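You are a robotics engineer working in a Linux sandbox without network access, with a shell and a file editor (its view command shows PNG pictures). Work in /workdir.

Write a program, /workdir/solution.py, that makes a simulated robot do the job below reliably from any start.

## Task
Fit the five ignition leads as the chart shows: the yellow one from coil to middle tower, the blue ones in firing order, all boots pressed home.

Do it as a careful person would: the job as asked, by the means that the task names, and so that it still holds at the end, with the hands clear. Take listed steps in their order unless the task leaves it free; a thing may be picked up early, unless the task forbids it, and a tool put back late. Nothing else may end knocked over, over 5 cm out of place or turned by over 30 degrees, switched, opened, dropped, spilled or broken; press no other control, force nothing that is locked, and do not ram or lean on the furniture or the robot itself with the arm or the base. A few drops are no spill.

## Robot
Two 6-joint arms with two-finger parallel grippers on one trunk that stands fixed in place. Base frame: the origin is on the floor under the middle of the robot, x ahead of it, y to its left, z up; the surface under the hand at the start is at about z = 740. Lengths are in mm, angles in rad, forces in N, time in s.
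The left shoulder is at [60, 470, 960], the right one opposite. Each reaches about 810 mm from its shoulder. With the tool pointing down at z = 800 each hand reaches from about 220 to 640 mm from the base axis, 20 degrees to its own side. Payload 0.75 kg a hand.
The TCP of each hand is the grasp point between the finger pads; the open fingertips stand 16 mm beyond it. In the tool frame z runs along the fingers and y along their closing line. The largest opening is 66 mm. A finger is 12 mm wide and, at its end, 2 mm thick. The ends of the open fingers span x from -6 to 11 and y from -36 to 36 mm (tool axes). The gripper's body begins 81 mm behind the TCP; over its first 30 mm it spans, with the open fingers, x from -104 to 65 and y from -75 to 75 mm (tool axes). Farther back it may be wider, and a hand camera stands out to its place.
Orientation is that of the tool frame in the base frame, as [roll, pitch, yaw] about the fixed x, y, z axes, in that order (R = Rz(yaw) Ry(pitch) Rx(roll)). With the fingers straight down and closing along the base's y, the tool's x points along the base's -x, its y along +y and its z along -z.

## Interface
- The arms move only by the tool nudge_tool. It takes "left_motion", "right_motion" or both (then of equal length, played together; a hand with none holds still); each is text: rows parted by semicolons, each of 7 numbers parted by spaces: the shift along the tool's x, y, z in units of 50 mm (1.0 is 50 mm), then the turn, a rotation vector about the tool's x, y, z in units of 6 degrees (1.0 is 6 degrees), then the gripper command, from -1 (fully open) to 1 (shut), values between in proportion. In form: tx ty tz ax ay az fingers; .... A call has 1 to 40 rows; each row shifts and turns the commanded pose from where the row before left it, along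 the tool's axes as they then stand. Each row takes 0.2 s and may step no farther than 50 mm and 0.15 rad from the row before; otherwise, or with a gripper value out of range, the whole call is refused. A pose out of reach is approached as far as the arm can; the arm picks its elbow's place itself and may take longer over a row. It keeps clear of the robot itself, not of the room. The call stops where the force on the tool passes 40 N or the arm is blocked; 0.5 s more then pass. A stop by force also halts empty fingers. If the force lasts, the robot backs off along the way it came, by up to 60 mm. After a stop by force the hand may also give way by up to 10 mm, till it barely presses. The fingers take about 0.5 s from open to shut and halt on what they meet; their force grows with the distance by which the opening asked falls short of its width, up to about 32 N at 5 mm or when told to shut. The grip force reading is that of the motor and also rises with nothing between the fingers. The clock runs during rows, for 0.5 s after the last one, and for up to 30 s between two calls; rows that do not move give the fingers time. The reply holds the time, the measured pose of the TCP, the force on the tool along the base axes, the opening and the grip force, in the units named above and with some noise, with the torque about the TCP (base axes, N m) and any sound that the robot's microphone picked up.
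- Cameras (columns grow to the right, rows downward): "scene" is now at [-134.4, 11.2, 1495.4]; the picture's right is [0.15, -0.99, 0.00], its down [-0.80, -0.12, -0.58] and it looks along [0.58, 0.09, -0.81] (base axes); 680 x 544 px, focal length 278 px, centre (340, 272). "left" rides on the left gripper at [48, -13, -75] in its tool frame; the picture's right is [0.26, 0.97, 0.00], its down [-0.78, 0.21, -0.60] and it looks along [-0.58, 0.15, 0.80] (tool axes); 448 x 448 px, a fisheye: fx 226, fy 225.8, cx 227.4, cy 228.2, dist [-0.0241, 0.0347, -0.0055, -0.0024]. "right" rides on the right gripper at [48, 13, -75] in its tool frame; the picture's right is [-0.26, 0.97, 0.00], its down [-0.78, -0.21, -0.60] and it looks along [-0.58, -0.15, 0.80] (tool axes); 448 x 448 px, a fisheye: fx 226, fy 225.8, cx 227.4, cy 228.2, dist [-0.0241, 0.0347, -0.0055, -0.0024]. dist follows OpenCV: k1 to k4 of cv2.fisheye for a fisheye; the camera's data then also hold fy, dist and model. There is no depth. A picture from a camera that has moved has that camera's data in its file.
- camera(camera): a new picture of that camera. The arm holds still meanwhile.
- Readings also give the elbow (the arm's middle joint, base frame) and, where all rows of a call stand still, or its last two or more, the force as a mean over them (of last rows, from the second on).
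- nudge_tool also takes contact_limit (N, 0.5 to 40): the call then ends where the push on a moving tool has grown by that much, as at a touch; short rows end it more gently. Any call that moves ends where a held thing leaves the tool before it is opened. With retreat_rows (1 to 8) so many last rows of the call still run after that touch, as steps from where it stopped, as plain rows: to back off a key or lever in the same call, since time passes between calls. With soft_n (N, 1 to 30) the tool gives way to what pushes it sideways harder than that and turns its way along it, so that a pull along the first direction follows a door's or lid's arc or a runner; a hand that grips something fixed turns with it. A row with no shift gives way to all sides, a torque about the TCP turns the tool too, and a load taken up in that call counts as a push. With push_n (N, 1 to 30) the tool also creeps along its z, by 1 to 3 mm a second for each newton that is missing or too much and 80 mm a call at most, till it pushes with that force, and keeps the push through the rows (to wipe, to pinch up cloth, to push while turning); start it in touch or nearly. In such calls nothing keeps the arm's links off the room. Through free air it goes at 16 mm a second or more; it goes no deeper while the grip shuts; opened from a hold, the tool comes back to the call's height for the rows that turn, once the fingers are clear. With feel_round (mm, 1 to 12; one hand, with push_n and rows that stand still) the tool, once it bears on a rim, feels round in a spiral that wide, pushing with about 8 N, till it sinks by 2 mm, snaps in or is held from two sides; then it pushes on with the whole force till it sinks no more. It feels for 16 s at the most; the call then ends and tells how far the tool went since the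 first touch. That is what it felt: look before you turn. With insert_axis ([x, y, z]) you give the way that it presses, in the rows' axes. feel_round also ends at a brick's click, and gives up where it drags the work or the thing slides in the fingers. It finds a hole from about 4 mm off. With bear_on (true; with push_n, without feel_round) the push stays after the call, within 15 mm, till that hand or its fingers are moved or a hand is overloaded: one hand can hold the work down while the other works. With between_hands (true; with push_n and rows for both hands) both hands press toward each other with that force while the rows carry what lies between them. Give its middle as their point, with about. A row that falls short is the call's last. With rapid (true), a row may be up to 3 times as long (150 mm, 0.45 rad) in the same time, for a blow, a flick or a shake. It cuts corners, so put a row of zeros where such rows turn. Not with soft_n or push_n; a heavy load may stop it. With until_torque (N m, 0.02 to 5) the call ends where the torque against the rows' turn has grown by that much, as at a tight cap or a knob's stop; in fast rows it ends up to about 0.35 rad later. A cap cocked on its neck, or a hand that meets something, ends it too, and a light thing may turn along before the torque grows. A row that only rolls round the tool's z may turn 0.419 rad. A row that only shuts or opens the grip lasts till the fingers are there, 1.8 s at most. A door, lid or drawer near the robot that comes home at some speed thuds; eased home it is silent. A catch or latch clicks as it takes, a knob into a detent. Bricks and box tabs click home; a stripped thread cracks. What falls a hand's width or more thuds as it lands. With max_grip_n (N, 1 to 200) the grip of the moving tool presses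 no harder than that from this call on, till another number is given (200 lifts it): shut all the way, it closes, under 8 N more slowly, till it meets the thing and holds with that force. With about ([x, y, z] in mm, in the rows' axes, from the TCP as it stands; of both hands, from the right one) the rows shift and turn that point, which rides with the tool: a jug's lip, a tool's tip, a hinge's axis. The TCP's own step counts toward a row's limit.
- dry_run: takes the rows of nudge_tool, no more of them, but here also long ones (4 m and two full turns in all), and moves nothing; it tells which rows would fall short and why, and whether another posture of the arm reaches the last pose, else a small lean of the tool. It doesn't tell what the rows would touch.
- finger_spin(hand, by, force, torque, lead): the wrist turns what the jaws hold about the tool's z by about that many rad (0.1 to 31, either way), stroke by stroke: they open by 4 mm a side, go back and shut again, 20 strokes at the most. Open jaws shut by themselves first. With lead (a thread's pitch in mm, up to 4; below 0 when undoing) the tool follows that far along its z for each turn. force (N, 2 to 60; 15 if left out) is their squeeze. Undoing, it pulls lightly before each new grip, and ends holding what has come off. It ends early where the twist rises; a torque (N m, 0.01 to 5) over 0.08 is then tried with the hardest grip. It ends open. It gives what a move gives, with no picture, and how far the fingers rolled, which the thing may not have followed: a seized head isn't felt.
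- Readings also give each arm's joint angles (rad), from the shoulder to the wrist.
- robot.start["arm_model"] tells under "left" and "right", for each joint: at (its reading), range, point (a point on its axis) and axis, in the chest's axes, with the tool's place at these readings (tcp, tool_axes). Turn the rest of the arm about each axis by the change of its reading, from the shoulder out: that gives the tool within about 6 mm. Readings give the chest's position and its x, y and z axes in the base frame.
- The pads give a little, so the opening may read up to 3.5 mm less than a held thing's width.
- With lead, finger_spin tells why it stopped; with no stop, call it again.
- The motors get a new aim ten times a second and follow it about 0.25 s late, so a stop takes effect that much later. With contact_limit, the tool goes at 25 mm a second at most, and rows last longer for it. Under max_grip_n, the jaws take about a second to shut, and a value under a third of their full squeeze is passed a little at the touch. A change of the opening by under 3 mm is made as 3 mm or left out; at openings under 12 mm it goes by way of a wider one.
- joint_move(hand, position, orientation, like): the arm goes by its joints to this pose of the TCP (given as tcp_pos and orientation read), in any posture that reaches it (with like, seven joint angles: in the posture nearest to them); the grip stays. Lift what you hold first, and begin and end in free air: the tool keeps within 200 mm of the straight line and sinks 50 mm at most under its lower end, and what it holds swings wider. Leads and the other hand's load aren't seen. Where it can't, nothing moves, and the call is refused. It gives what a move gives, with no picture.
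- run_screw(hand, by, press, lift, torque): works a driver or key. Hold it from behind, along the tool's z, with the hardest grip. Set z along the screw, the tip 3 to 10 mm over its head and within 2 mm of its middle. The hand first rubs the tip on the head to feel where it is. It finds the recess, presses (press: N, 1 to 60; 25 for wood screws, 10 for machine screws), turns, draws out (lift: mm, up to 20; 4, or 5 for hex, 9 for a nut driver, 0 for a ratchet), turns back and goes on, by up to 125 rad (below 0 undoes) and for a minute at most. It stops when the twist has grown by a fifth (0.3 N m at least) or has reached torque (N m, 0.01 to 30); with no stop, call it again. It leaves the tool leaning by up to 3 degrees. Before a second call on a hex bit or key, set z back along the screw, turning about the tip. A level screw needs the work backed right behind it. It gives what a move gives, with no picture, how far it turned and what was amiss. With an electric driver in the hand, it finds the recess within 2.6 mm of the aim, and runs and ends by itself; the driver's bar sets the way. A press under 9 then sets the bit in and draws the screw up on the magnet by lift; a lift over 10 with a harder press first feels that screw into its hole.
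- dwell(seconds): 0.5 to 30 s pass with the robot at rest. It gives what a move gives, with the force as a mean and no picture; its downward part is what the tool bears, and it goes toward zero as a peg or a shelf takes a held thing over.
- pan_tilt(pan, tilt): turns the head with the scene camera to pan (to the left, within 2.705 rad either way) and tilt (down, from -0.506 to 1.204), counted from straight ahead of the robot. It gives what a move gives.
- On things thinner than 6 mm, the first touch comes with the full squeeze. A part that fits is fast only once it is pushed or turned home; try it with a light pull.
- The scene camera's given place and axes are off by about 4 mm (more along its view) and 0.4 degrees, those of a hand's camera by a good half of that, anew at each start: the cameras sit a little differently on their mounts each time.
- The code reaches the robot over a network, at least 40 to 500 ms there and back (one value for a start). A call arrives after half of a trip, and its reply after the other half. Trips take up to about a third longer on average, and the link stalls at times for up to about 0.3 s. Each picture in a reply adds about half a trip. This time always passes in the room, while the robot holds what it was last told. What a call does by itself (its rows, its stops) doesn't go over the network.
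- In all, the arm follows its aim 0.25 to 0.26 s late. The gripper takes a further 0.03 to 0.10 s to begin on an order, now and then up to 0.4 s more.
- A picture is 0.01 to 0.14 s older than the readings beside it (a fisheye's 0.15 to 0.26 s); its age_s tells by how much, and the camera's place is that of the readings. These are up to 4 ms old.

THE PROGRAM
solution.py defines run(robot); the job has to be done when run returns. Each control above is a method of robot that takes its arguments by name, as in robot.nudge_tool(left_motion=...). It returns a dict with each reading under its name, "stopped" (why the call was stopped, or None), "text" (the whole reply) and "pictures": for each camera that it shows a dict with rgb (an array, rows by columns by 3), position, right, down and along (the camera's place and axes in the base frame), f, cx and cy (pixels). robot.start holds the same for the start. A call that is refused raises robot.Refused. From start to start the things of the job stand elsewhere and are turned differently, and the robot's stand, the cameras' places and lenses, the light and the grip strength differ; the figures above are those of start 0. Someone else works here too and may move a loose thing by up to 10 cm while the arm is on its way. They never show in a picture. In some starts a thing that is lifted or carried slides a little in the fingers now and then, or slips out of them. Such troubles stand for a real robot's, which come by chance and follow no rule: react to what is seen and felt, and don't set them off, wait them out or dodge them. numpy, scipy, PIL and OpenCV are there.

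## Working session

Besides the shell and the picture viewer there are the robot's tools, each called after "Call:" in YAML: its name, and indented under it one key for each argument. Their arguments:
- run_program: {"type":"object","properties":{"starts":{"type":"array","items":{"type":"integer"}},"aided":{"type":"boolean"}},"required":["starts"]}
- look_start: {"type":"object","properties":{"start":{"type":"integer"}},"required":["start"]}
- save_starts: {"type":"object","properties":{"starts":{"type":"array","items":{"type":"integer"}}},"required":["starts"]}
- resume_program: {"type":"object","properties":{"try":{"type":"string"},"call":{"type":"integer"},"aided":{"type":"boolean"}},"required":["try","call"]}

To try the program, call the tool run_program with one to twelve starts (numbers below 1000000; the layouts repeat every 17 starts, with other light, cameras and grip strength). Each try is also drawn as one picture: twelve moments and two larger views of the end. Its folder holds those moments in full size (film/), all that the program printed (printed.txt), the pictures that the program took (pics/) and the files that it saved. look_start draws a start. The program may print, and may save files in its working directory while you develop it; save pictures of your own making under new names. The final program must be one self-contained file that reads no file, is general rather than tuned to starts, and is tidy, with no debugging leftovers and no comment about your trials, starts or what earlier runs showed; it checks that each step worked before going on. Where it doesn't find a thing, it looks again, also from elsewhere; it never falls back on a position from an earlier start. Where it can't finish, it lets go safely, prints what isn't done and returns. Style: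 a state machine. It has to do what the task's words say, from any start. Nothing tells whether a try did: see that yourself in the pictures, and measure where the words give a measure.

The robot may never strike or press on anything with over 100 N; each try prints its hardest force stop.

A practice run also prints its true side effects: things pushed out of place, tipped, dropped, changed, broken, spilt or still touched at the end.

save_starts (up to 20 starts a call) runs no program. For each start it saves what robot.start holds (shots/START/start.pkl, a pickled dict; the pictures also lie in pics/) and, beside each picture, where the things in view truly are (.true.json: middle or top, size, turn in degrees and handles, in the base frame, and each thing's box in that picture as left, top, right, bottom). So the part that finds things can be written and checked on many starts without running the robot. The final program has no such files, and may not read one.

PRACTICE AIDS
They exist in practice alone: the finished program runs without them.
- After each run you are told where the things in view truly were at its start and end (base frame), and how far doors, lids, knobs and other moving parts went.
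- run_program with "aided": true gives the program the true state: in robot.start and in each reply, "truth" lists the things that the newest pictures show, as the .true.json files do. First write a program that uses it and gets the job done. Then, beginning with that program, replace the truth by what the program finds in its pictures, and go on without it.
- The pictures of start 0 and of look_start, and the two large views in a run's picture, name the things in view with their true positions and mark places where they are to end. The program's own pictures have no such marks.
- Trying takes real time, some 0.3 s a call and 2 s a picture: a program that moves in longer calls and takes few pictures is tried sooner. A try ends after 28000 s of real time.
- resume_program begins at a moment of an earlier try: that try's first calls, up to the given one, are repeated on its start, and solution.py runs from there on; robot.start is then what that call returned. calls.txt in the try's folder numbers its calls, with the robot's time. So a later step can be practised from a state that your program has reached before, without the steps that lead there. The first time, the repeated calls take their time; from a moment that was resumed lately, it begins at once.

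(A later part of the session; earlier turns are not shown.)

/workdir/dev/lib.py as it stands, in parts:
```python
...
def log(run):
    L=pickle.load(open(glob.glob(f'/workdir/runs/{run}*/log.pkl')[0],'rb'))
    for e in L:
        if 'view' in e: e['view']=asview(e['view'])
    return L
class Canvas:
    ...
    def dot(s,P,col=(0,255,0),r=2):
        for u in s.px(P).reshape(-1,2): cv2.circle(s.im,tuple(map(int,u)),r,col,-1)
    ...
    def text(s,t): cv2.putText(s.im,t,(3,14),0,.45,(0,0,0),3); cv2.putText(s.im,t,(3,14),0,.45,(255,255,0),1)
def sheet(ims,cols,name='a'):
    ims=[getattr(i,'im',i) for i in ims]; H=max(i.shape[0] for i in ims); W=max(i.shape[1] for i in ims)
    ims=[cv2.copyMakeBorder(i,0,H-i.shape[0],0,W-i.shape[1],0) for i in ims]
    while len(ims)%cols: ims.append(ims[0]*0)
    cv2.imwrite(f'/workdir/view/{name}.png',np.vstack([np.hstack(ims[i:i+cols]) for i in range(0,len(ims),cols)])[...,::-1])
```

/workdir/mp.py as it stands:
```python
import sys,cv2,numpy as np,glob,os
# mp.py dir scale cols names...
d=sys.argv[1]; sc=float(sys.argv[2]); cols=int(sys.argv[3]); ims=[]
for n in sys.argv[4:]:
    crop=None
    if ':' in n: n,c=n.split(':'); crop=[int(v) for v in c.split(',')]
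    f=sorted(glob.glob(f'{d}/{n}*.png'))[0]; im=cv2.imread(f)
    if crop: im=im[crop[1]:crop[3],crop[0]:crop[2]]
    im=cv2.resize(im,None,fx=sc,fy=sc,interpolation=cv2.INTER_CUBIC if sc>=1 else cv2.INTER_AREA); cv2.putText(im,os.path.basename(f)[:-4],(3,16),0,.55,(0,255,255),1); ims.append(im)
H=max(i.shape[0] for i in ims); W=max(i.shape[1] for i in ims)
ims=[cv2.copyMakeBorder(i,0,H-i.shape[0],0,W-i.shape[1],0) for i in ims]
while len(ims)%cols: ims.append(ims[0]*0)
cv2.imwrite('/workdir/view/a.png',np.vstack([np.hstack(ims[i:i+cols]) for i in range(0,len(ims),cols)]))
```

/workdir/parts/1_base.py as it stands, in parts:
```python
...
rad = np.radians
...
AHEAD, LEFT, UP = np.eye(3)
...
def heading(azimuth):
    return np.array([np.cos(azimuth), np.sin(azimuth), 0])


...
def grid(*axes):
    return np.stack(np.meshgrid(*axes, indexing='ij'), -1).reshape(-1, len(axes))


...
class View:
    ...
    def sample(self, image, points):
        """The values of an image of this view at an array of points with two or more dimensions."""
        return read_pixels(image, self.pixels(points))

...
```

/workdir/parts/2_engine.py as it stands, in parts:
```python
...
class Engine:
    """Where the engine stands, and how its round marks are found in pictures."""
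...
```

View /workdir/view/a.png

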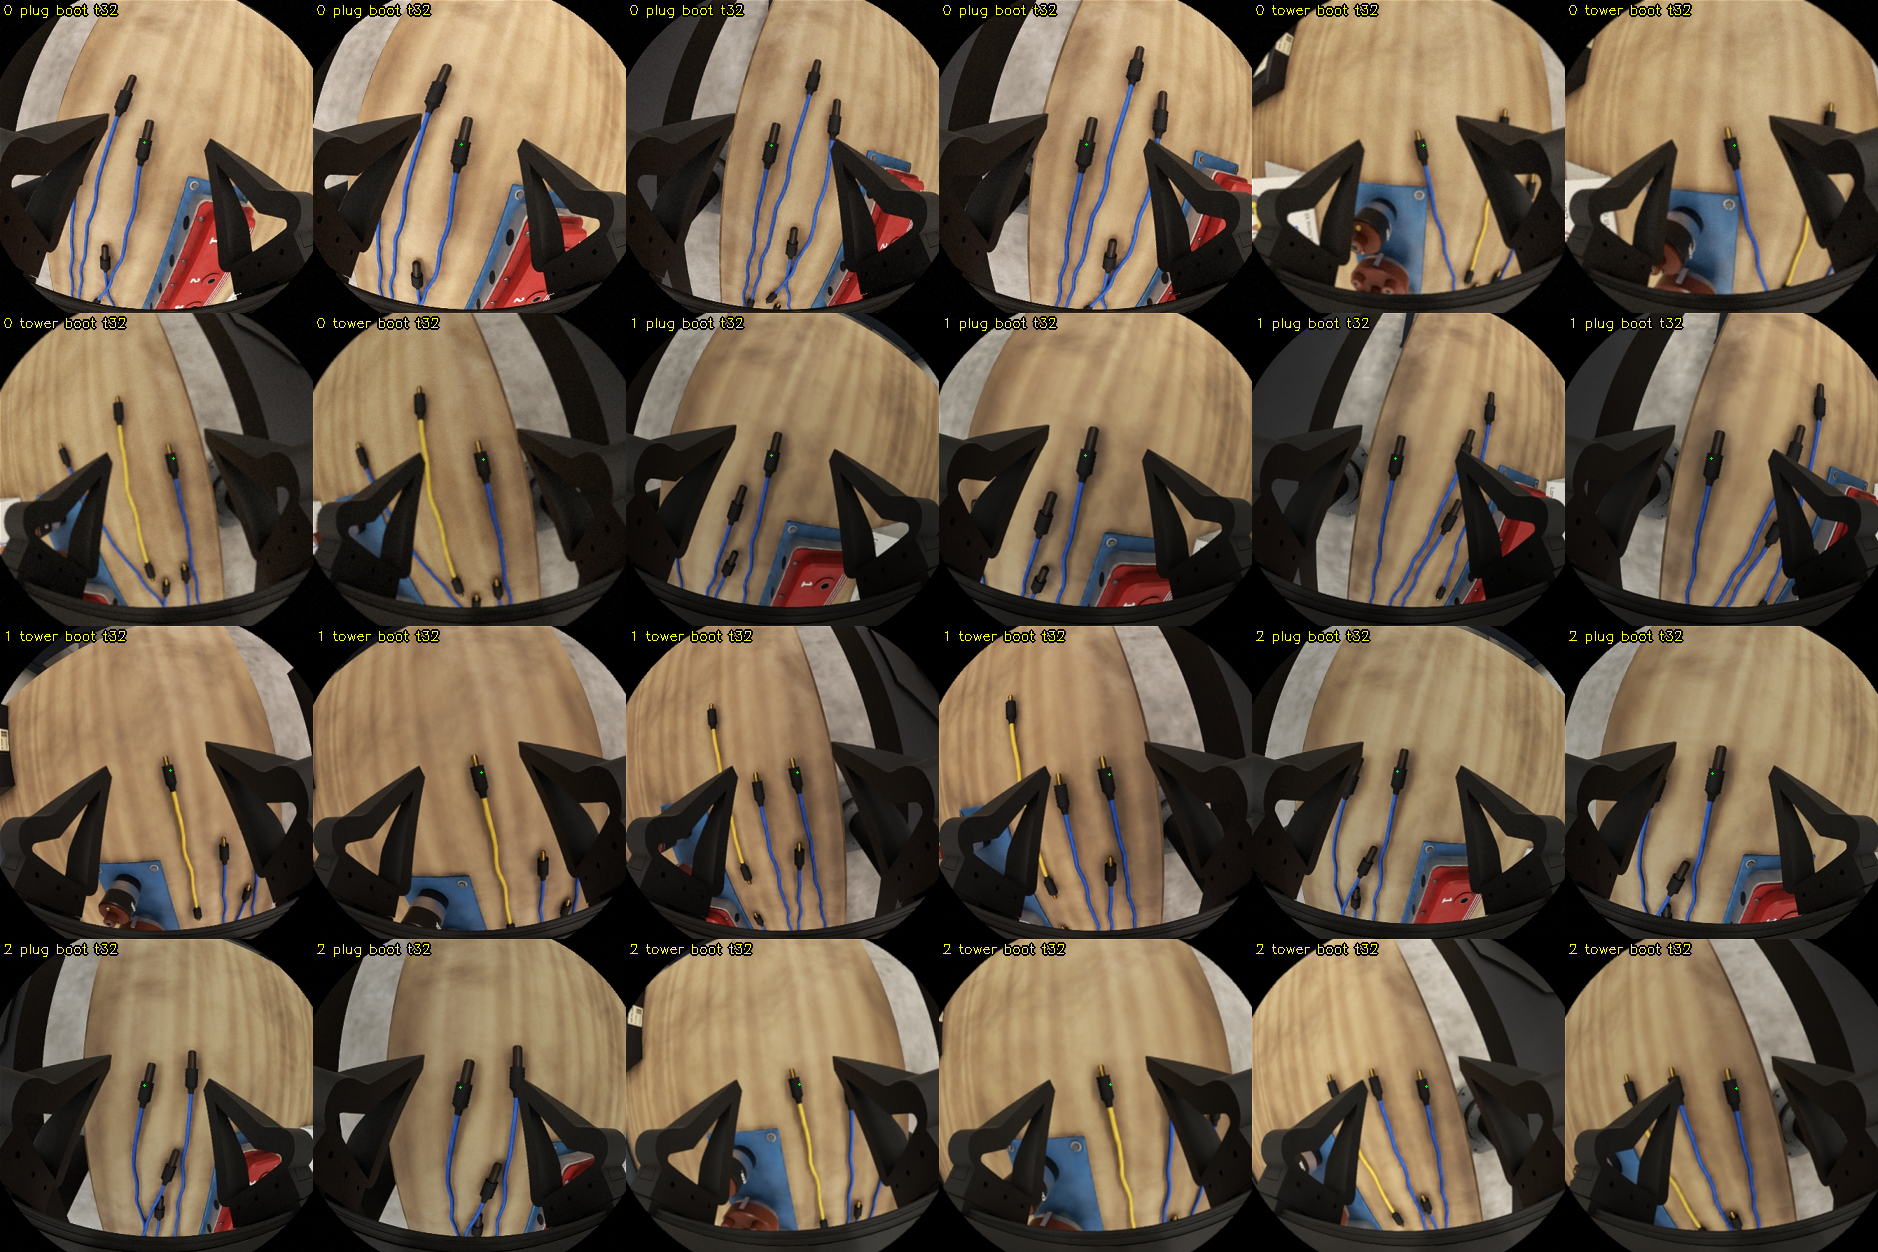

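Call:
run_program:
  starts: [9,10,11,12,13,14,15,16]
  aided: true

```text
start 9: the program ran to its end; ended at 105 s after 46 calls; force stops 0; side effects: none; picture: runs/014_start9/film.png
truly, at the start (base frame, mm): blue plug lead middle [259.0, 16.0, 744.0]; plug boot middle [259.0, 297.0, 749.0], turned -180.0 degrees; tower boot middle [260.0, -258.0, 748.0], turned -180.0 degrees; blue plug lead middle [302.0, 166.0, 744.0]; plug boot middle [269.0, 405.0, 749.0], turned -172.0 degrees; tower boot middle [335.0, -65.0, 748.0], turned -172.0 degrees; blue plug lead middle [351.0, -110.0, 744.0]; plug boot middle [366.0, 130.0, 749.0], turned 176.0 degrees; tower boot middle [336.0, -344.0, 748.0], turned 176.0 degrees; blue plug lead middle [414.0, 184.0, 745.0]; plug boot middle [413.0, 380.0, 749.0], turned -180.0 degrees; tower boot middle [415.0, -5.0, 748.0], turned -180.0 degrees; yellow coil lead middle [418.0, -256.0, 745.0]; tower boot middle [411.0, -112.0, 748.0], turned -177.0 degrees; tower boot middle [425.0, -399.0, 748.0], turned -177.0 degrees
truly, at the end (base frame, mm): blue plug lead middle [259.0, 16.0, 744.0]; plug boot middle [259.0, 297.0, 749.0], turned -180.0 degrees; tower boot middle [260.0, -258.0, 748.0], turned -180.0 degrees; blue plug lead middle [302.0, 166.0, 744.0]; plug boot middle [269.0, 405.0, 749.0], turned -172.0 degrees; tower boot middle [335.0, -65.0, 748.0], turned -172.0 degrees; blue plug lead middle [351.0, -110.0, 744.0]; plug boot middle [366.0, 130.0, 749.0], turned 176.0 degrees; tower boot middle [336.0, -344.0, 748.0], turned 176.0 degrees; blue plug lead middle [414.0, 184.0, 745.0]; plug boot middle [413.0, 380.0, 749.0], turned -180.0 degrees; tower boot middle [415.0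, -5.0, 748.0], turned -180.0 degrees; yellow coil lead middle [418.0, -256.0, 745.0]; tower boot middle [411.0, -112.0, 748.0], turned -177.0 degrees; tower boot middle [425.0, -399.0, 748.0], turned -177.0 degrees
left ['11/0.7', '10/0.4', '6/0.3', '6/1.2', '9/0.8'] [ 528.51 -125.54   -0.31] 0.49 [-0.   -0.08  0.11 -1.01 -0.06 -2.07] [ 2.76  0.46 -0.01]
right ['13/0.6', '10/0.3', '6/0.3', '5/0.3', '6/0.3'] [ 528.32 -124.54   -0.95] 0.45 [-0.42 -0.22 -0.09  2.91 -1.35  2.62] [ 0.11 -0.78 -3.9 ]

start 10: the program ran to its end; ended at 107 s after 46 calls; force stops 0; side effects: none; picture: runs/014_start10/film.png
truly, at the start (base frame, mm): blue plug lead middle [269.0, 1.0, 744.0]; plug boot middle [276.0, 282.0, 749.0], turned 179.0 degrees; tower boot middle [262.0, -273.0, 748.0], turned 179.0 degrees; blue plug lead middle [322.0, 135.0, 744.0]; plug boot middle [312.0, 376.0, 749.0], turned -178.0 degrees; tower boot middle [330.0, -99.0, 748.0], turned -178.0 degrees; blue plug lead middle [345.0, -79.0, 744.0]; plug boot middle [372.0, 161.0, 749.0], turned 173.0 degrees; tower boot middle [318.0, -311.0, 748.0], turned 173.0 degrees; blue plug lead middle [392.0, 218.0, 745.0]; plug boot middle [381.0, 414.0, 749.0], turned -177.0 degrees; tower boot middle [404.0, 30.0, 748.0], turned -177.0 degrees; yellow coil lead middle [435.0, -206.0, 745.0]; tower boot middle [426.0, -62.0, 748.0], turned -176.0 degrees; tower boot middle [444.0, -350.0, 748.0], turned -176.0 degrees
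truly, at the end (base frame, mm): blue plug lead middle [269.0, 1.0, 744.0]; plug boot middle [276.0, 282.0, 749.0], turned 179.0 degrees; tower boot middle [262.0, -273.0, 748.0], turned 179.0 degrees; blue plug lead middle [322.0, 135.0, 744.0]; plug boot middle [312.0, 376.0, 749.0], turned -178.0 degrees; tower boot middle [330.0, -99.0, 748.0], turned -178.0 degrees; blue plug lead middle [345.0, -79.0, 744.0]; plug boot middle [372.0, 161.0, 749.0], turned 173.0 degrees; tower boot middle [318.0, -311.0, 748.0], turned 173.0 degrees; blue plug lead middle [392.0, 218.0, 745.0]; plug boot middle [381.0, 414.0, 749.0], turned -177.0 degrees; tower boot middle [404.0, 30.0, 748.0], turned -177.0 degrees; yellow coil lead middle [435.0, -206.0, 745.0]; tower boot middle [426.0, -62.0, 748.0], turned -176.0 degrees; tower boot middle [444.0, -350.0, 748.0], turned -176.0 degrees
left ['11/0.5', '10/0.7', '6/0.5', '3/0.8', '7/0.4'] [536.13 -69.26  -1.1 ] 1.32 [ 0.02 -0.23  0.37 -3.2  -0.54  2.58] [ 0.78 -0.84 -3.31]
right ['13/0.5', '10/0.3', '6/0.3', '7/0.3', '5/0.2'] [525.97 -77.1   -1.27] 0.23 [-0.14  0.1  -0.26  1.29 -0.27 -1.02] [-0.65 -1.43 -2.52]

start 11: the program ran to its end; ended at 104 s after 46 calls; force stops 0; side effects: none; picture: runs/014_start11/film.png
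truly, at the start (base frame, mm): blue plug lead middle [351.0, 37.0, 744.0]; plug boot middle [379.0, 317.0, 749.0], turned 177.0 degrees; tower boot middle [322.0, -235.0, 748.0], turned 174.0 degrees; blue plug lead middle [314.0, 197.0, 744.0]; plug boot middle [330.0, 437.0, 749.0], turned -179.0 degrees; tower boot middle [261.0, -29.0, 748.0], turned 161.0 degrees; blue plug lead middle [345.0, -96.0, 747.0]; plug boot middle [291.0, 137.0, 750.0], turned -168.0 degrees; tower boot middle [357.0, -329.0, 748.0], turned 177.0 degrees; blue plug lead middle [399.0, 214.0, 745.0]; plug boot middle [396.0, 410.0, 749.0], turned -179.0 degrees; tower boot middle [402.0, 25.0, 748.0], turned -179.0 degrees; yellow coil lead middle [403.0, -192.0, 745.0]; tower boot middle [399.0, -48.0, 748.0], turned -178.0 degrees; tower boot middle [407.0, -336.0, 748.0], turned -178.0 degrees
truly, at the end (base frame, mm): blue plug lead middle [351.0, 37.0, 744.0]; plug boot middle [379.0, 317.0, 749.0], turned 177.0 degrees; tower boot middle [322.0, -235.0, 748.0], turned 174.0 degrees; blue plug lead middle [314.0, 197.0, 744.0]; plug boot middle [330.0, 437.0, 749.0], turned -179.0 degrees; tower boot middle [261.0, -29.0, 748.0], turned 161.0 degrees; blue plug lead middle [345.0, -96.0, 747.0]; plug boot middle [291.0, 137.0, 750.0], turned -168.0 degrees; tower boot middle [357.0, -329.0, 748.0], turned 177.0 degrees; blue plug lead middle [399.0, 214.0, 745.0]; plug boot middle [396.0, 410.0, 749.0], turned -179.0 degrees; tower boot middle [402.0, 25.0, 748.0], turned -179.0 degrees; yellow coil lead middle [403.0, -192.0, 745.0]; tower boot middle [399.0, -48.0, 748.0], turned -178.0 degrees; tower boot middle [407.0, -336.0, 748.0], turned -178.0 degrees
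left ['11/0.6', '10/0.6', '6/0.4', '5/1.1', '10/0.6'] [532.33 -70.76  -0.43] 0.82 [-0.01 -0.06  0.15 -2.44 -0.51 -1.25] [-0.22 -3.12 -0.52]
right ['12/0.4', '10/0.5', '4/0.2', '6/0.4', '6/0.6'] [527.84 -75.13  -0.79] 0.36 [ 0.69  0.24 -0.07 -0.18 -2.17  1.53] [-4.51  1.27  2.04]

start 12: the program ran to its end; ended at 105 s after 46 calls; force stops 0; side effects: none; picture: runs/014_start12/film.png
truly, at the start (base frame, mm): blue plug lead middle [295.0, 97.0, 744.0]; plug boot middle [292.0, 378.0, 749.0], turned -179.0 degrees; tower boot middle [299.0, -177.0, 748.0], turned -179.0 degrees; blue plug lead middle [352.0, 206.0, 744.0]; plug boot middle [370.0, 447.0, 749.0], turned 176.0 degrees; tower boot middle [336.0, -27.0, 748.0], turned 176.0 degrees; blue plug lead middle [368.0, -34.0, 744.0]; plug boot middle [372.0, 207.0, 749.0], turned 179.0 degrees; tower boot middle [364.0, -268.0, 748.0], turned 179.0 degrees; blue plug lead middle [428.0, 274.0, 745.0]; plug boot middle [447.0, 469.0, 749.0], turned 174.0 degrees; tower boot middle [410.0, 85.0, 748.0], turned 175.0 degrees; yellow coil lead middle [430.0, -171.0, 745.0]; tower boot middle [429.0, -27.0, 748.0], turned -179.0 degrees; tower boot middle [432.0, -315.0, 748.0], turned -179.0 degrees
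truly, at the end (base frame, mm): blue plug lead middle [295.0, 97.0, 744.0]; plug boot middle [292.0, 378.0, 749.0], turned -179.0 degrees; tower boot middle [299.0, -177.0, 748.0], turned -179.0 degrees; blue plug lead middle [352.0, 206.0, 744.0]; plug boot middle [370.0, 447.0, 749.0], turned 176.0 degrees; tower boot middle [336.0, -27.0, 748.0], turned 176.0 degrees; blue plug lead middle [368.0, -34.0, 744.0]; plug boot middle [372.0, 207.0, 749.0], turned 179.0 degrees; tower boot middle [364.0, -268.0, 748.0], turned 179.0 degrees; blue plug lead middle [428.0, 274.0, 745.0]; plug boot middle [447.0, 469.0, 749.0], turned 174.0 degrees; tower boot middle [410.0, 85.0, 748.0], turned 175.0 degrees; yellow coil lead middle [430.0, -171.0, 745.0]; tower boot middle [429.0, -27.0, 748.0], turned -179.0 degrees; tower boot middle [432.0, -315.0, 748.0], turned -179.0 degrees
left ['12/0.6', '8/0.3', '5/0.2', '5/1.1', '7/0.4'] [532.85 -26.88  -0.05] 0.2 [-0.   -0.1  -0.21 -0.65 -1.44 -2.63] [ 2.77 -1.41 -1.31]
right ['11/0.2', '10/0.2', '6/0.4', '7/0.3', '7/0.7'] [527.56 -32.43  -0.52] -0.4 [-0.04 -0.09  0.15 -0.66 -0.13  2.31] [-1.18 -0.16  2.98]

start 13: the program ran to its end; ended at 103 s after 46 calls; force stops 0; side effects: none; picture: runs/014_start13/film.png
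truly, at the start (base frame, mm): blue plug lead middle [359.0, -150.0, 748.0]; plug boot middle [468.0, 102.0, 756.0], turned -33.0 degrees; tower boot middle [330.0, -418.0, 748.0], turned -180.0 degrees; blue plug lead middle [341.0, 50.0, 744.0]; plug boot middle [319.0, 289.0, 749.0], turned -177.0 degrees; tower boot middle [356.0, -184.0, 748.0], turned 180.0 degrees; blue plug lead middle [392.0, -160.0, 744.0]; plug boot middle [399.0, 81.0, 749.0], turned 179.0 degrees; tower boot middle [384.0, -394.0, 748.0], turned 178.0 degrees; blue plug lead middle [466.0, 126.0, 745.0]; plug boot middle [476.0, 321.0, 749.0], turned 177.0 degrees; tower boot middle [455.0, -63.0, 748.0], turned 177.0 degrees; yellow coil lead middle [468.0, -333.0, 745.0]; tower boot middle [472.0, -189.0, 748.0], turned 178.0 degrees; tower boot middle [464.0, -477.0, 748.0], turned 178.0 degrees
truly, at the end (base frame, mm): blue plug lead middle [359.0, -150.0, 748.0]; plug boot middle [468.0, 102.0, 756.0], turned -33.0 degrees; tower boot middle [330.0, -418.0, 748.0], turned -180.0 degrees; blue plug lead middle [341.0, 50.0, 744.0]; plug boot middle [319.0, 289.0, 749.0], turned -177.0 degrees; tower boot middle [356.0, -184.0, 748.0], turned 180.0 degrees; blue plug lead middle [392.0, -160.0, 744.0]; plug boot middle [399.0, 81.0, 749.0], turned 179.0 degrees; tower boot middle [384.0, -394.0, 748.0], turned 178.0 degrees; blue plug lead middle [466.0, 126.0, 745.0]; plug boot middle [476.0, 321.0, 749.0], turned 177.0 degrees; tower boot middle [455.0, -63.0, 748.0], turned 177.0 degrees; yellow coil lead middle [468.0, -333.0, 745.0]; tower boot middle [472.0, -189.0, 748.0], turned 178.0 degrees; tower boot middle [464.0, -477.0, 748.0], turned 178.0 degrees
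left ['11/0.3', '10/0.4', '6/0.3', '6/1.0', '10/0.7'] [ 569.98 -171.83    0.1 ] 0.37 [ 0.01 -0.15  0.15 -1.79  2.39  1.02] [ 1.64  0.4  -1.05]
right ['13/0.5', '10/0.7', '7/1.3', '6/0.3', '5/0.7'] [ 567.51 -174.13   -0.48] 0.16 [-0.52 -0.24  0.18  2.68  1.72 -0.65] [-0.37  0.57 -0.71]

start 14: the program ran to its end; ended at 120 s after 46 calls; force stops 0; side effects: none; picture: runs/014_start14/film.png
truly, at the start (base frame, mm): blue plug lead middle [292.0, 36.0, 744.0]; plug boot middle [277.0, 316.0, 749.0], turned -177.0 degrees; tower boot middle [308.0, -238.0, 748.0], turned -177.0 degrees; blue plug lead middle [325.0, 196.0, 744.0]; plug boot middle [306.0, 437.0, 749.0], turned -176.0 degrees; tower boot middle [342.0, -37.0, 748.0], turned -176.0 degrees; blue plug lead middle [366.0, -125.0, 744.0]; plug boot middle [381.0, 116.0, 749.0], turned 176.0 degrees; tower boot middle [351.0, -358.0, 748.0], turned 176.0 degrees; blue plug lead middle [437.0, 244.0, 745.0]; plug boot middle [451.0, 439.0, 749.0], turned 176.0 degrees; tower boot middle [424.0, 55.0, 748.0], turned 176.0 degrees; yellow coil lead middle [419.0, -262.0, 745.0]; tower boot middle [419.0, -118.0, 748.0], turned -180.0 degrees; tower boot middle [419.0, -406.0, 748.0], turned -180.0 degrees
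truly, at the end (base frame, mm): blue plug lead middle [292.0, 36.0, 744.0]; plug boot middle [277.0, 316.0, 749.0], turned -177.0 degrees; tower boot middle [308.0, -238.0, 748.0], turned -177.0 degrees; blue plug lead middle [325.0, 196.0, 744.0]; plug boot middle [306.0, 437.0, 749.0], turned -176.0 degrees; tower boot middle [342.0, -37.0, 748.0], turned -176.0 degrees; blue plug lead middle [366.0, -125.0, 744.0]; plug boot middle [381.0, 116.0, 749.0], turned 176.0 degrees; tower boot middle [351.0, -358.0, 748.0], turned 176.0 degrees; blue plug lead middle [437.0, 244.0, 745.0]; plug boot middle [451.0, 439.0, 749.0], turned 176.0 degrees; tower boot middle [424.0, 55.0, 748.0], turned 176.0 degrees; yellow coil lead middle [419.0, -262.0, 745.0]; tower boot middle [419.0, -118.0, 748.0], turned -180.0 degrees; tower boot middle [419.0, -406.0, 748.0], turned -180.0 degrees
left ['12/0.6', '9/0.6', '6/0.2', '5/1.3', '9/0.7'] [ 533.95 -123.01    0.06] 0.77 [ 0.    0.06 -0.34 -1.94 -0.08  0.32] [ 1.   -0.63  0.91]
right ['12/0.4', '10/0.4', '6/0.3', '5/0.2', '6/0.6'] [ 521.89 -131.29   -0.54] -0.41 [-1.86 -0.33  0.15  4.49  1.79 -1.66] [-0.78 -1.97 -0.51]

start 15: the program ran to its end; ended at 100 s after 46 calls; force stops 0; side effects: none; picture: runs/014_start15/film.png
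truly, at the start (base frame, mm): blue plug lead middle [283.0, -67.0, 744.0]; plug boot middle [284.0, 214.0, 749.0], turned 180.0 degrees; tower boot middle [283.0, -341.0, 748.0], turned 180.0 degrees; blue plug lead middle [330.0, 106.0, 744.0]; plug boot middle [318.0, 346.0, 749.0], turned -177.0 degrees; tower boot middle [341.0, -128.0, 748.0], turned -177.0 degrees; blue plug lead middle [370.0, -161.0, 744.0]; plug boot middle [383.0, 80.0, 749.0], turned 177.0 degrees; tower boot middle [357.0, -395.0, 748.0], turned 177.0 degrees; blue plug lead middle [436.0, 185.0, 745.0]; plug boot middle [448.0, 380.0, 749.0], turned 177.0 degrees; tower boot middle [425.0, -4.0, 748.0], turned 177.0 degrees; yellow coil lead middle [444.0, -309.0, 745.0]; tower boot middle [416.0, -168.0, 748.0], turned -169.0 degrees; tower boot middle [473.0, -450.0, 748.0], turned -169.0 degrees
truly, at the end (base frame, mm): blue plug lead middle [283.0, -67.0, 744.0]; plug boot middle [284.0, 214.0, 749.0], turned 180.0 degrees; tower boot middle [283.0, -341.0, 748.0], turned 180.0 degrees; blue plug lead middle [330.0, 106.0, 744.0]; plug boot middle [318.0, 346.0, 749.0], turned -177.0 degrees; tower boot middle [341.0, -128.0, 748.0], turned -177.0 degrees; blue plug lead middle [370.0, -161.0, 744.0]; plug boot middle [383.0, 80.0, 749.0], turned 177.0 degrees; tower boot middle [357.0, -395.0, 748.0], turned 177.0 degrees; blue plug lead middle [436.0, 185.0, 745.0]; plug boot middle [448.0, 380.0, 749.0], turned 177.0 degrees; tower boot middle [425.0, -4.0, 748.0], turned 177.0 degrees; yellow coil lead middle [444.0, -309.0, 745.0]; tower boot middle [416.0, -168.0, 748.0], turned -169.0 degrees; tower boot middle [473.0, -450.0, 748.0], turned -169.0 degrees
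left ['12/0.2', '10/0.5', '6/0.6', '4/1.3', '9/0.5'] [ 512.84 -183.85   -0.5 ] -0.46 [ 0.   -0.01  0.1   2.05  1.12  3.15] [ 2.34 -1.28 -2.71]
right ['12/0.4', '10/0.6', '7/0.5', '4/0.5', '5/0.2'] [ 521.19 -177.06   -1.71] 0.25 [-0.79 -0.48  0.68  3.56  0.   -2.51] [ 1.34 -1.29 -1.85]

start 16: the program ran to its end; ended at 101 s after 46 calls; force stops 0; side effects: none; picture: runs/014_start16/film.png
truly, at the start (base frame, mm): blue plug lead middle [277.0, -72.0, 744.0]; plug boot middle [272.0, 209.0, 749.0], turned -179.0 degrees; tower boot middle [282.0, -346.0, 748.0], turned -179.0 degrees; blue plug lead middle [308.0, 129.0, 744.0]; plug boot middle [274.0, 368.0, 749.0], turned -172.0 degrees; tower boot middle [341.0, -103.0, 748.0], turned -172.0 degrees; blue plug lead middle [360.0, 20.0, 744.0]; plug boot middle [357.0, 261.0, 749.0], turned -179.0 degrees; tower boot middle [363.0, -214.0, 748.0], turned -179.0 degrees; blue plug lead middle [397.0, 242.0, 745.0]; plug boot middle [399.0, 438.0, 749.0], turned 179.0 degrees; tower boot middle [394.0, 53.0, 748.0], turned 179.0 degrees; yellow coil lead middle [407.0, -166.0, 745.0]; tower boot middle [400.0, -22.0, 748.0], turned -177.0 degrees; tower boot middle [413.0, -310.0, 748.0], turned -177.0 degrees
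truly, at the end (base frame, mm): blue plug lead middle [277.0, -72.0, 744.0]; plug boot middle [272.0, 209.0, 749.0], turned -179.0 degrees; tower boot middle [282.0, -346.0, 748.0], turned -179.0 degrees; blue plug lead middle [308.0, 129.0, 744.0]; plug boot middle [274.0, 368.0, 749.0], turned -172.0 degrees; tower boot middle [341.0, -103.0, 748.0], turned -172.0 degrees; blue plug lead middle [360.0, 20.0, 744.0]; plug boot middle [357.0, 261.0, 749.0], turned -179.0 degrees; tower boot middle [363.0, -214.0, 748.0], turned -179.0 degrees; blue plug lead middle [397.0, 242.0, 745.0]; plug boot middle [399.0, 438.0, 749.0], turned 179.0 degrees; tower boot middle [394.0, 53.0, 748.0], turned 179.0 degrees; yellow coil lead middle [407.0, -166.0, 745.0]; tower boot middle [400.0, -22.0, 748.0], turned -177.0 degrees; tower boot middle [413.0, -310.0, 748.0], turned -177.0 degrees
left ['11/0.3', '10/0.6', '6/0.6', '6/1.2', '9/0.5'] [ 526.56 -129.11   -1.14] 0.31 [-0.    0.21 -0.18  0.08  0.13 -2.83] [ 0.8  -1.35 -1.73]
right ['13/0.5', '10/0.3', '7/0.4', '7/0.2', '5/0.5'] [ 523.1  -131.82   -1.13] -0.02 [ 0.43  0.09 -0.15 -1.63  0.96  0.01] [-1.43 -0.52 -2.46]
```

```bash
cd /workdir && cat > dev/v1.py <<'E'
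from lib import *
ims=[]
for s in range(5):
    L=log(f'013_start{s}')
    for e in [e for e in L if e['tag']=='boot'][1::2]:
        b=e['b']; c0=np.array(b['centre'])
        c=Canvas(e['view'],4,c0,(36,52),1.8); d=heading(rad(b['yaw'])+np.pi/2); n=np.cross(UP,d); h=b['size'][2]/2; r=b['size'][0]/2
        c.dot(c0,r=1); c.dot([c0+d*h,c0-d*h,c0+n*r,c0-n*r],r=1); c.text(f"{s} {e['b']['name'][:14]} t{e['tilt']}"); ims.append(c)
print(len(ims)); sheet(ims[:18],6)
E
cd dev && python3 v1.py
```

```text
20
```

View /workdir/view/a.png

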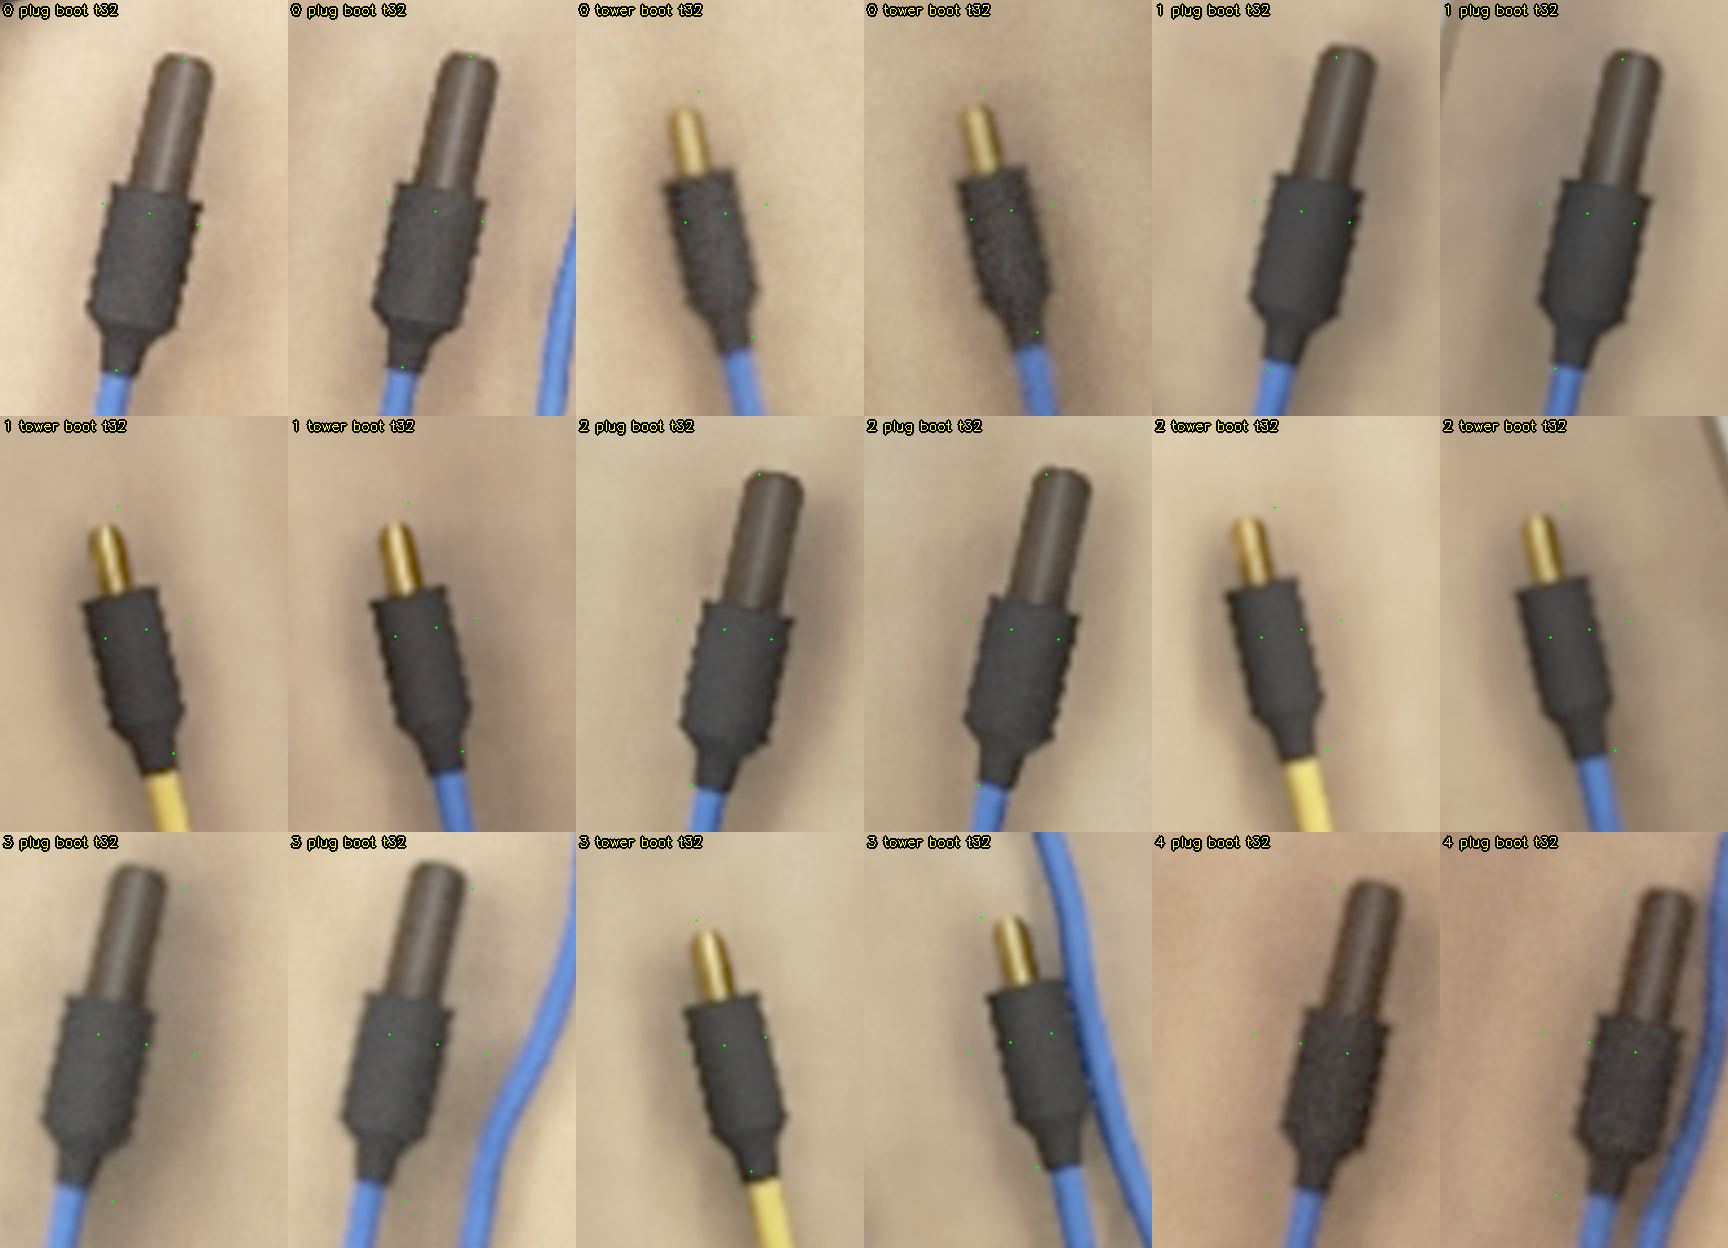

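```bash
cd /workdir && ls runs/009_start0/pics/*.png | xargs -n1 basename | tr '\n' ' '; python3 mp.py runs/009_start0/pics 1.4 3 014_right 039_left 053_left
```

```text
000_left.png 000_right.png 000_scene.png 005_right.png 014_right.png 018_left.png 021_scene.png 023_scene.png 025_scene.png 027_scene.png 029_scene.png 031_scene.png 033_scene.png 035_scene.png 037_scene.png 039_left.png 042_scene.png 044_scene.png 046_scene.png 048_scene.png 050_scene.png 052_scene.png 053_left.png 
```

View /workdir/view/a.png

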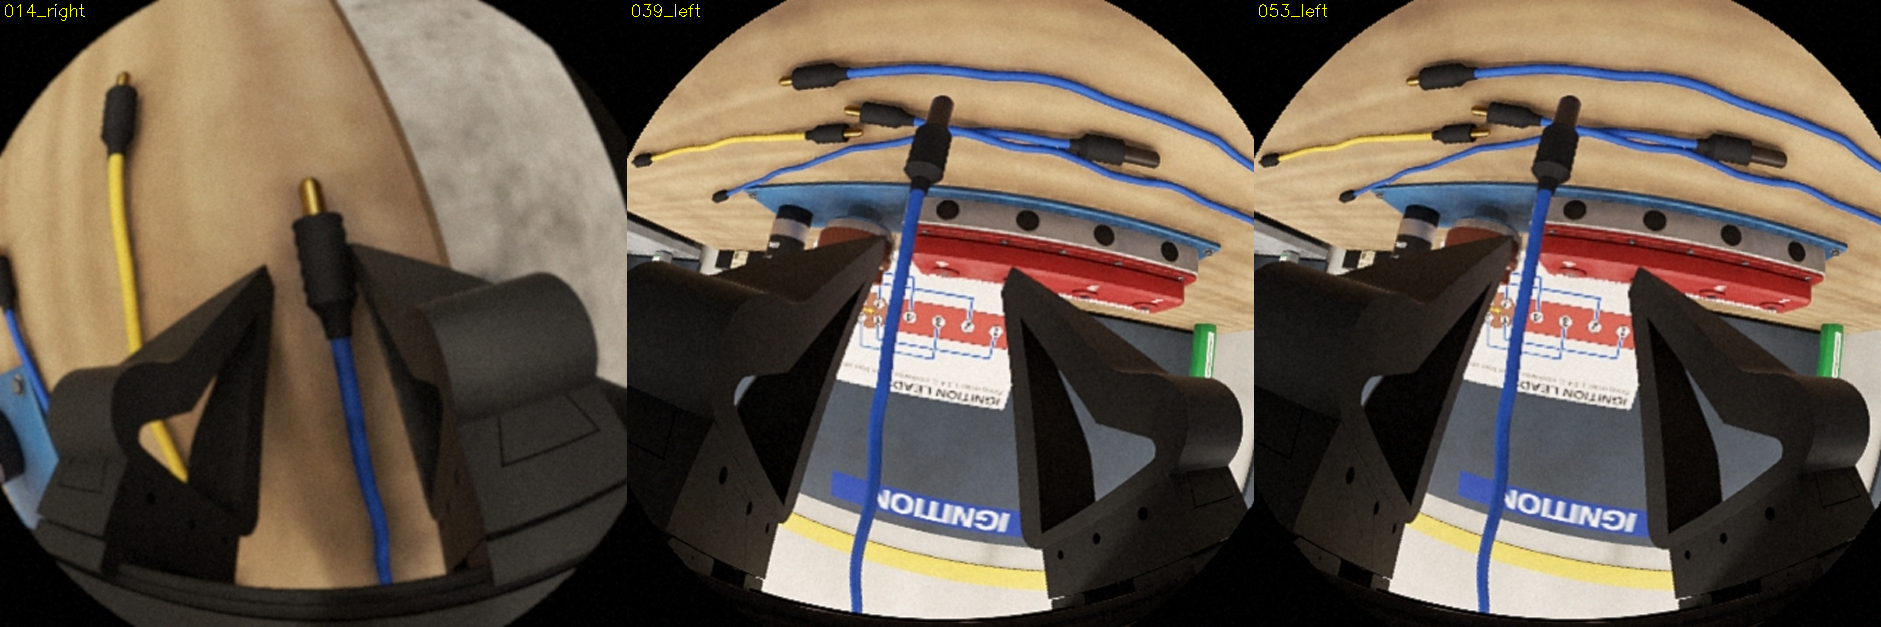

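```bash
cd /workdir
cat >> dev/lib.py <<'E'
def data(s): return log(f'013_start{s}/'[:-1] if s<9 else f'014_start{s}')
def engine_of(st):
    E=Engine(0,0,0); E.state=np.array(st); return E
E
cat > dev/v2.py <<'E'
from lib import *
ims=[]
for s in (2,3,6,7,11,13,12,5):
    e=[e for e in data(s) if e['tag']=='scene'][0]; v=e['view']
    xs=np.arange(620,190,-1.3); ys=np.arange(580,-580,-1.3)
    im=v.sample(v.rgb,grid(xs,ys,[747]).reshape(len(xs),len(ys),3)).astype(np.uint8).copy()
    cv2.putText(im,str(s),(5,20),0,.7,(255,0,0),2); ims.append(im)
sheet(ims,2)
E
cd dev && python3 v2.py
```

```text
(no output)
```

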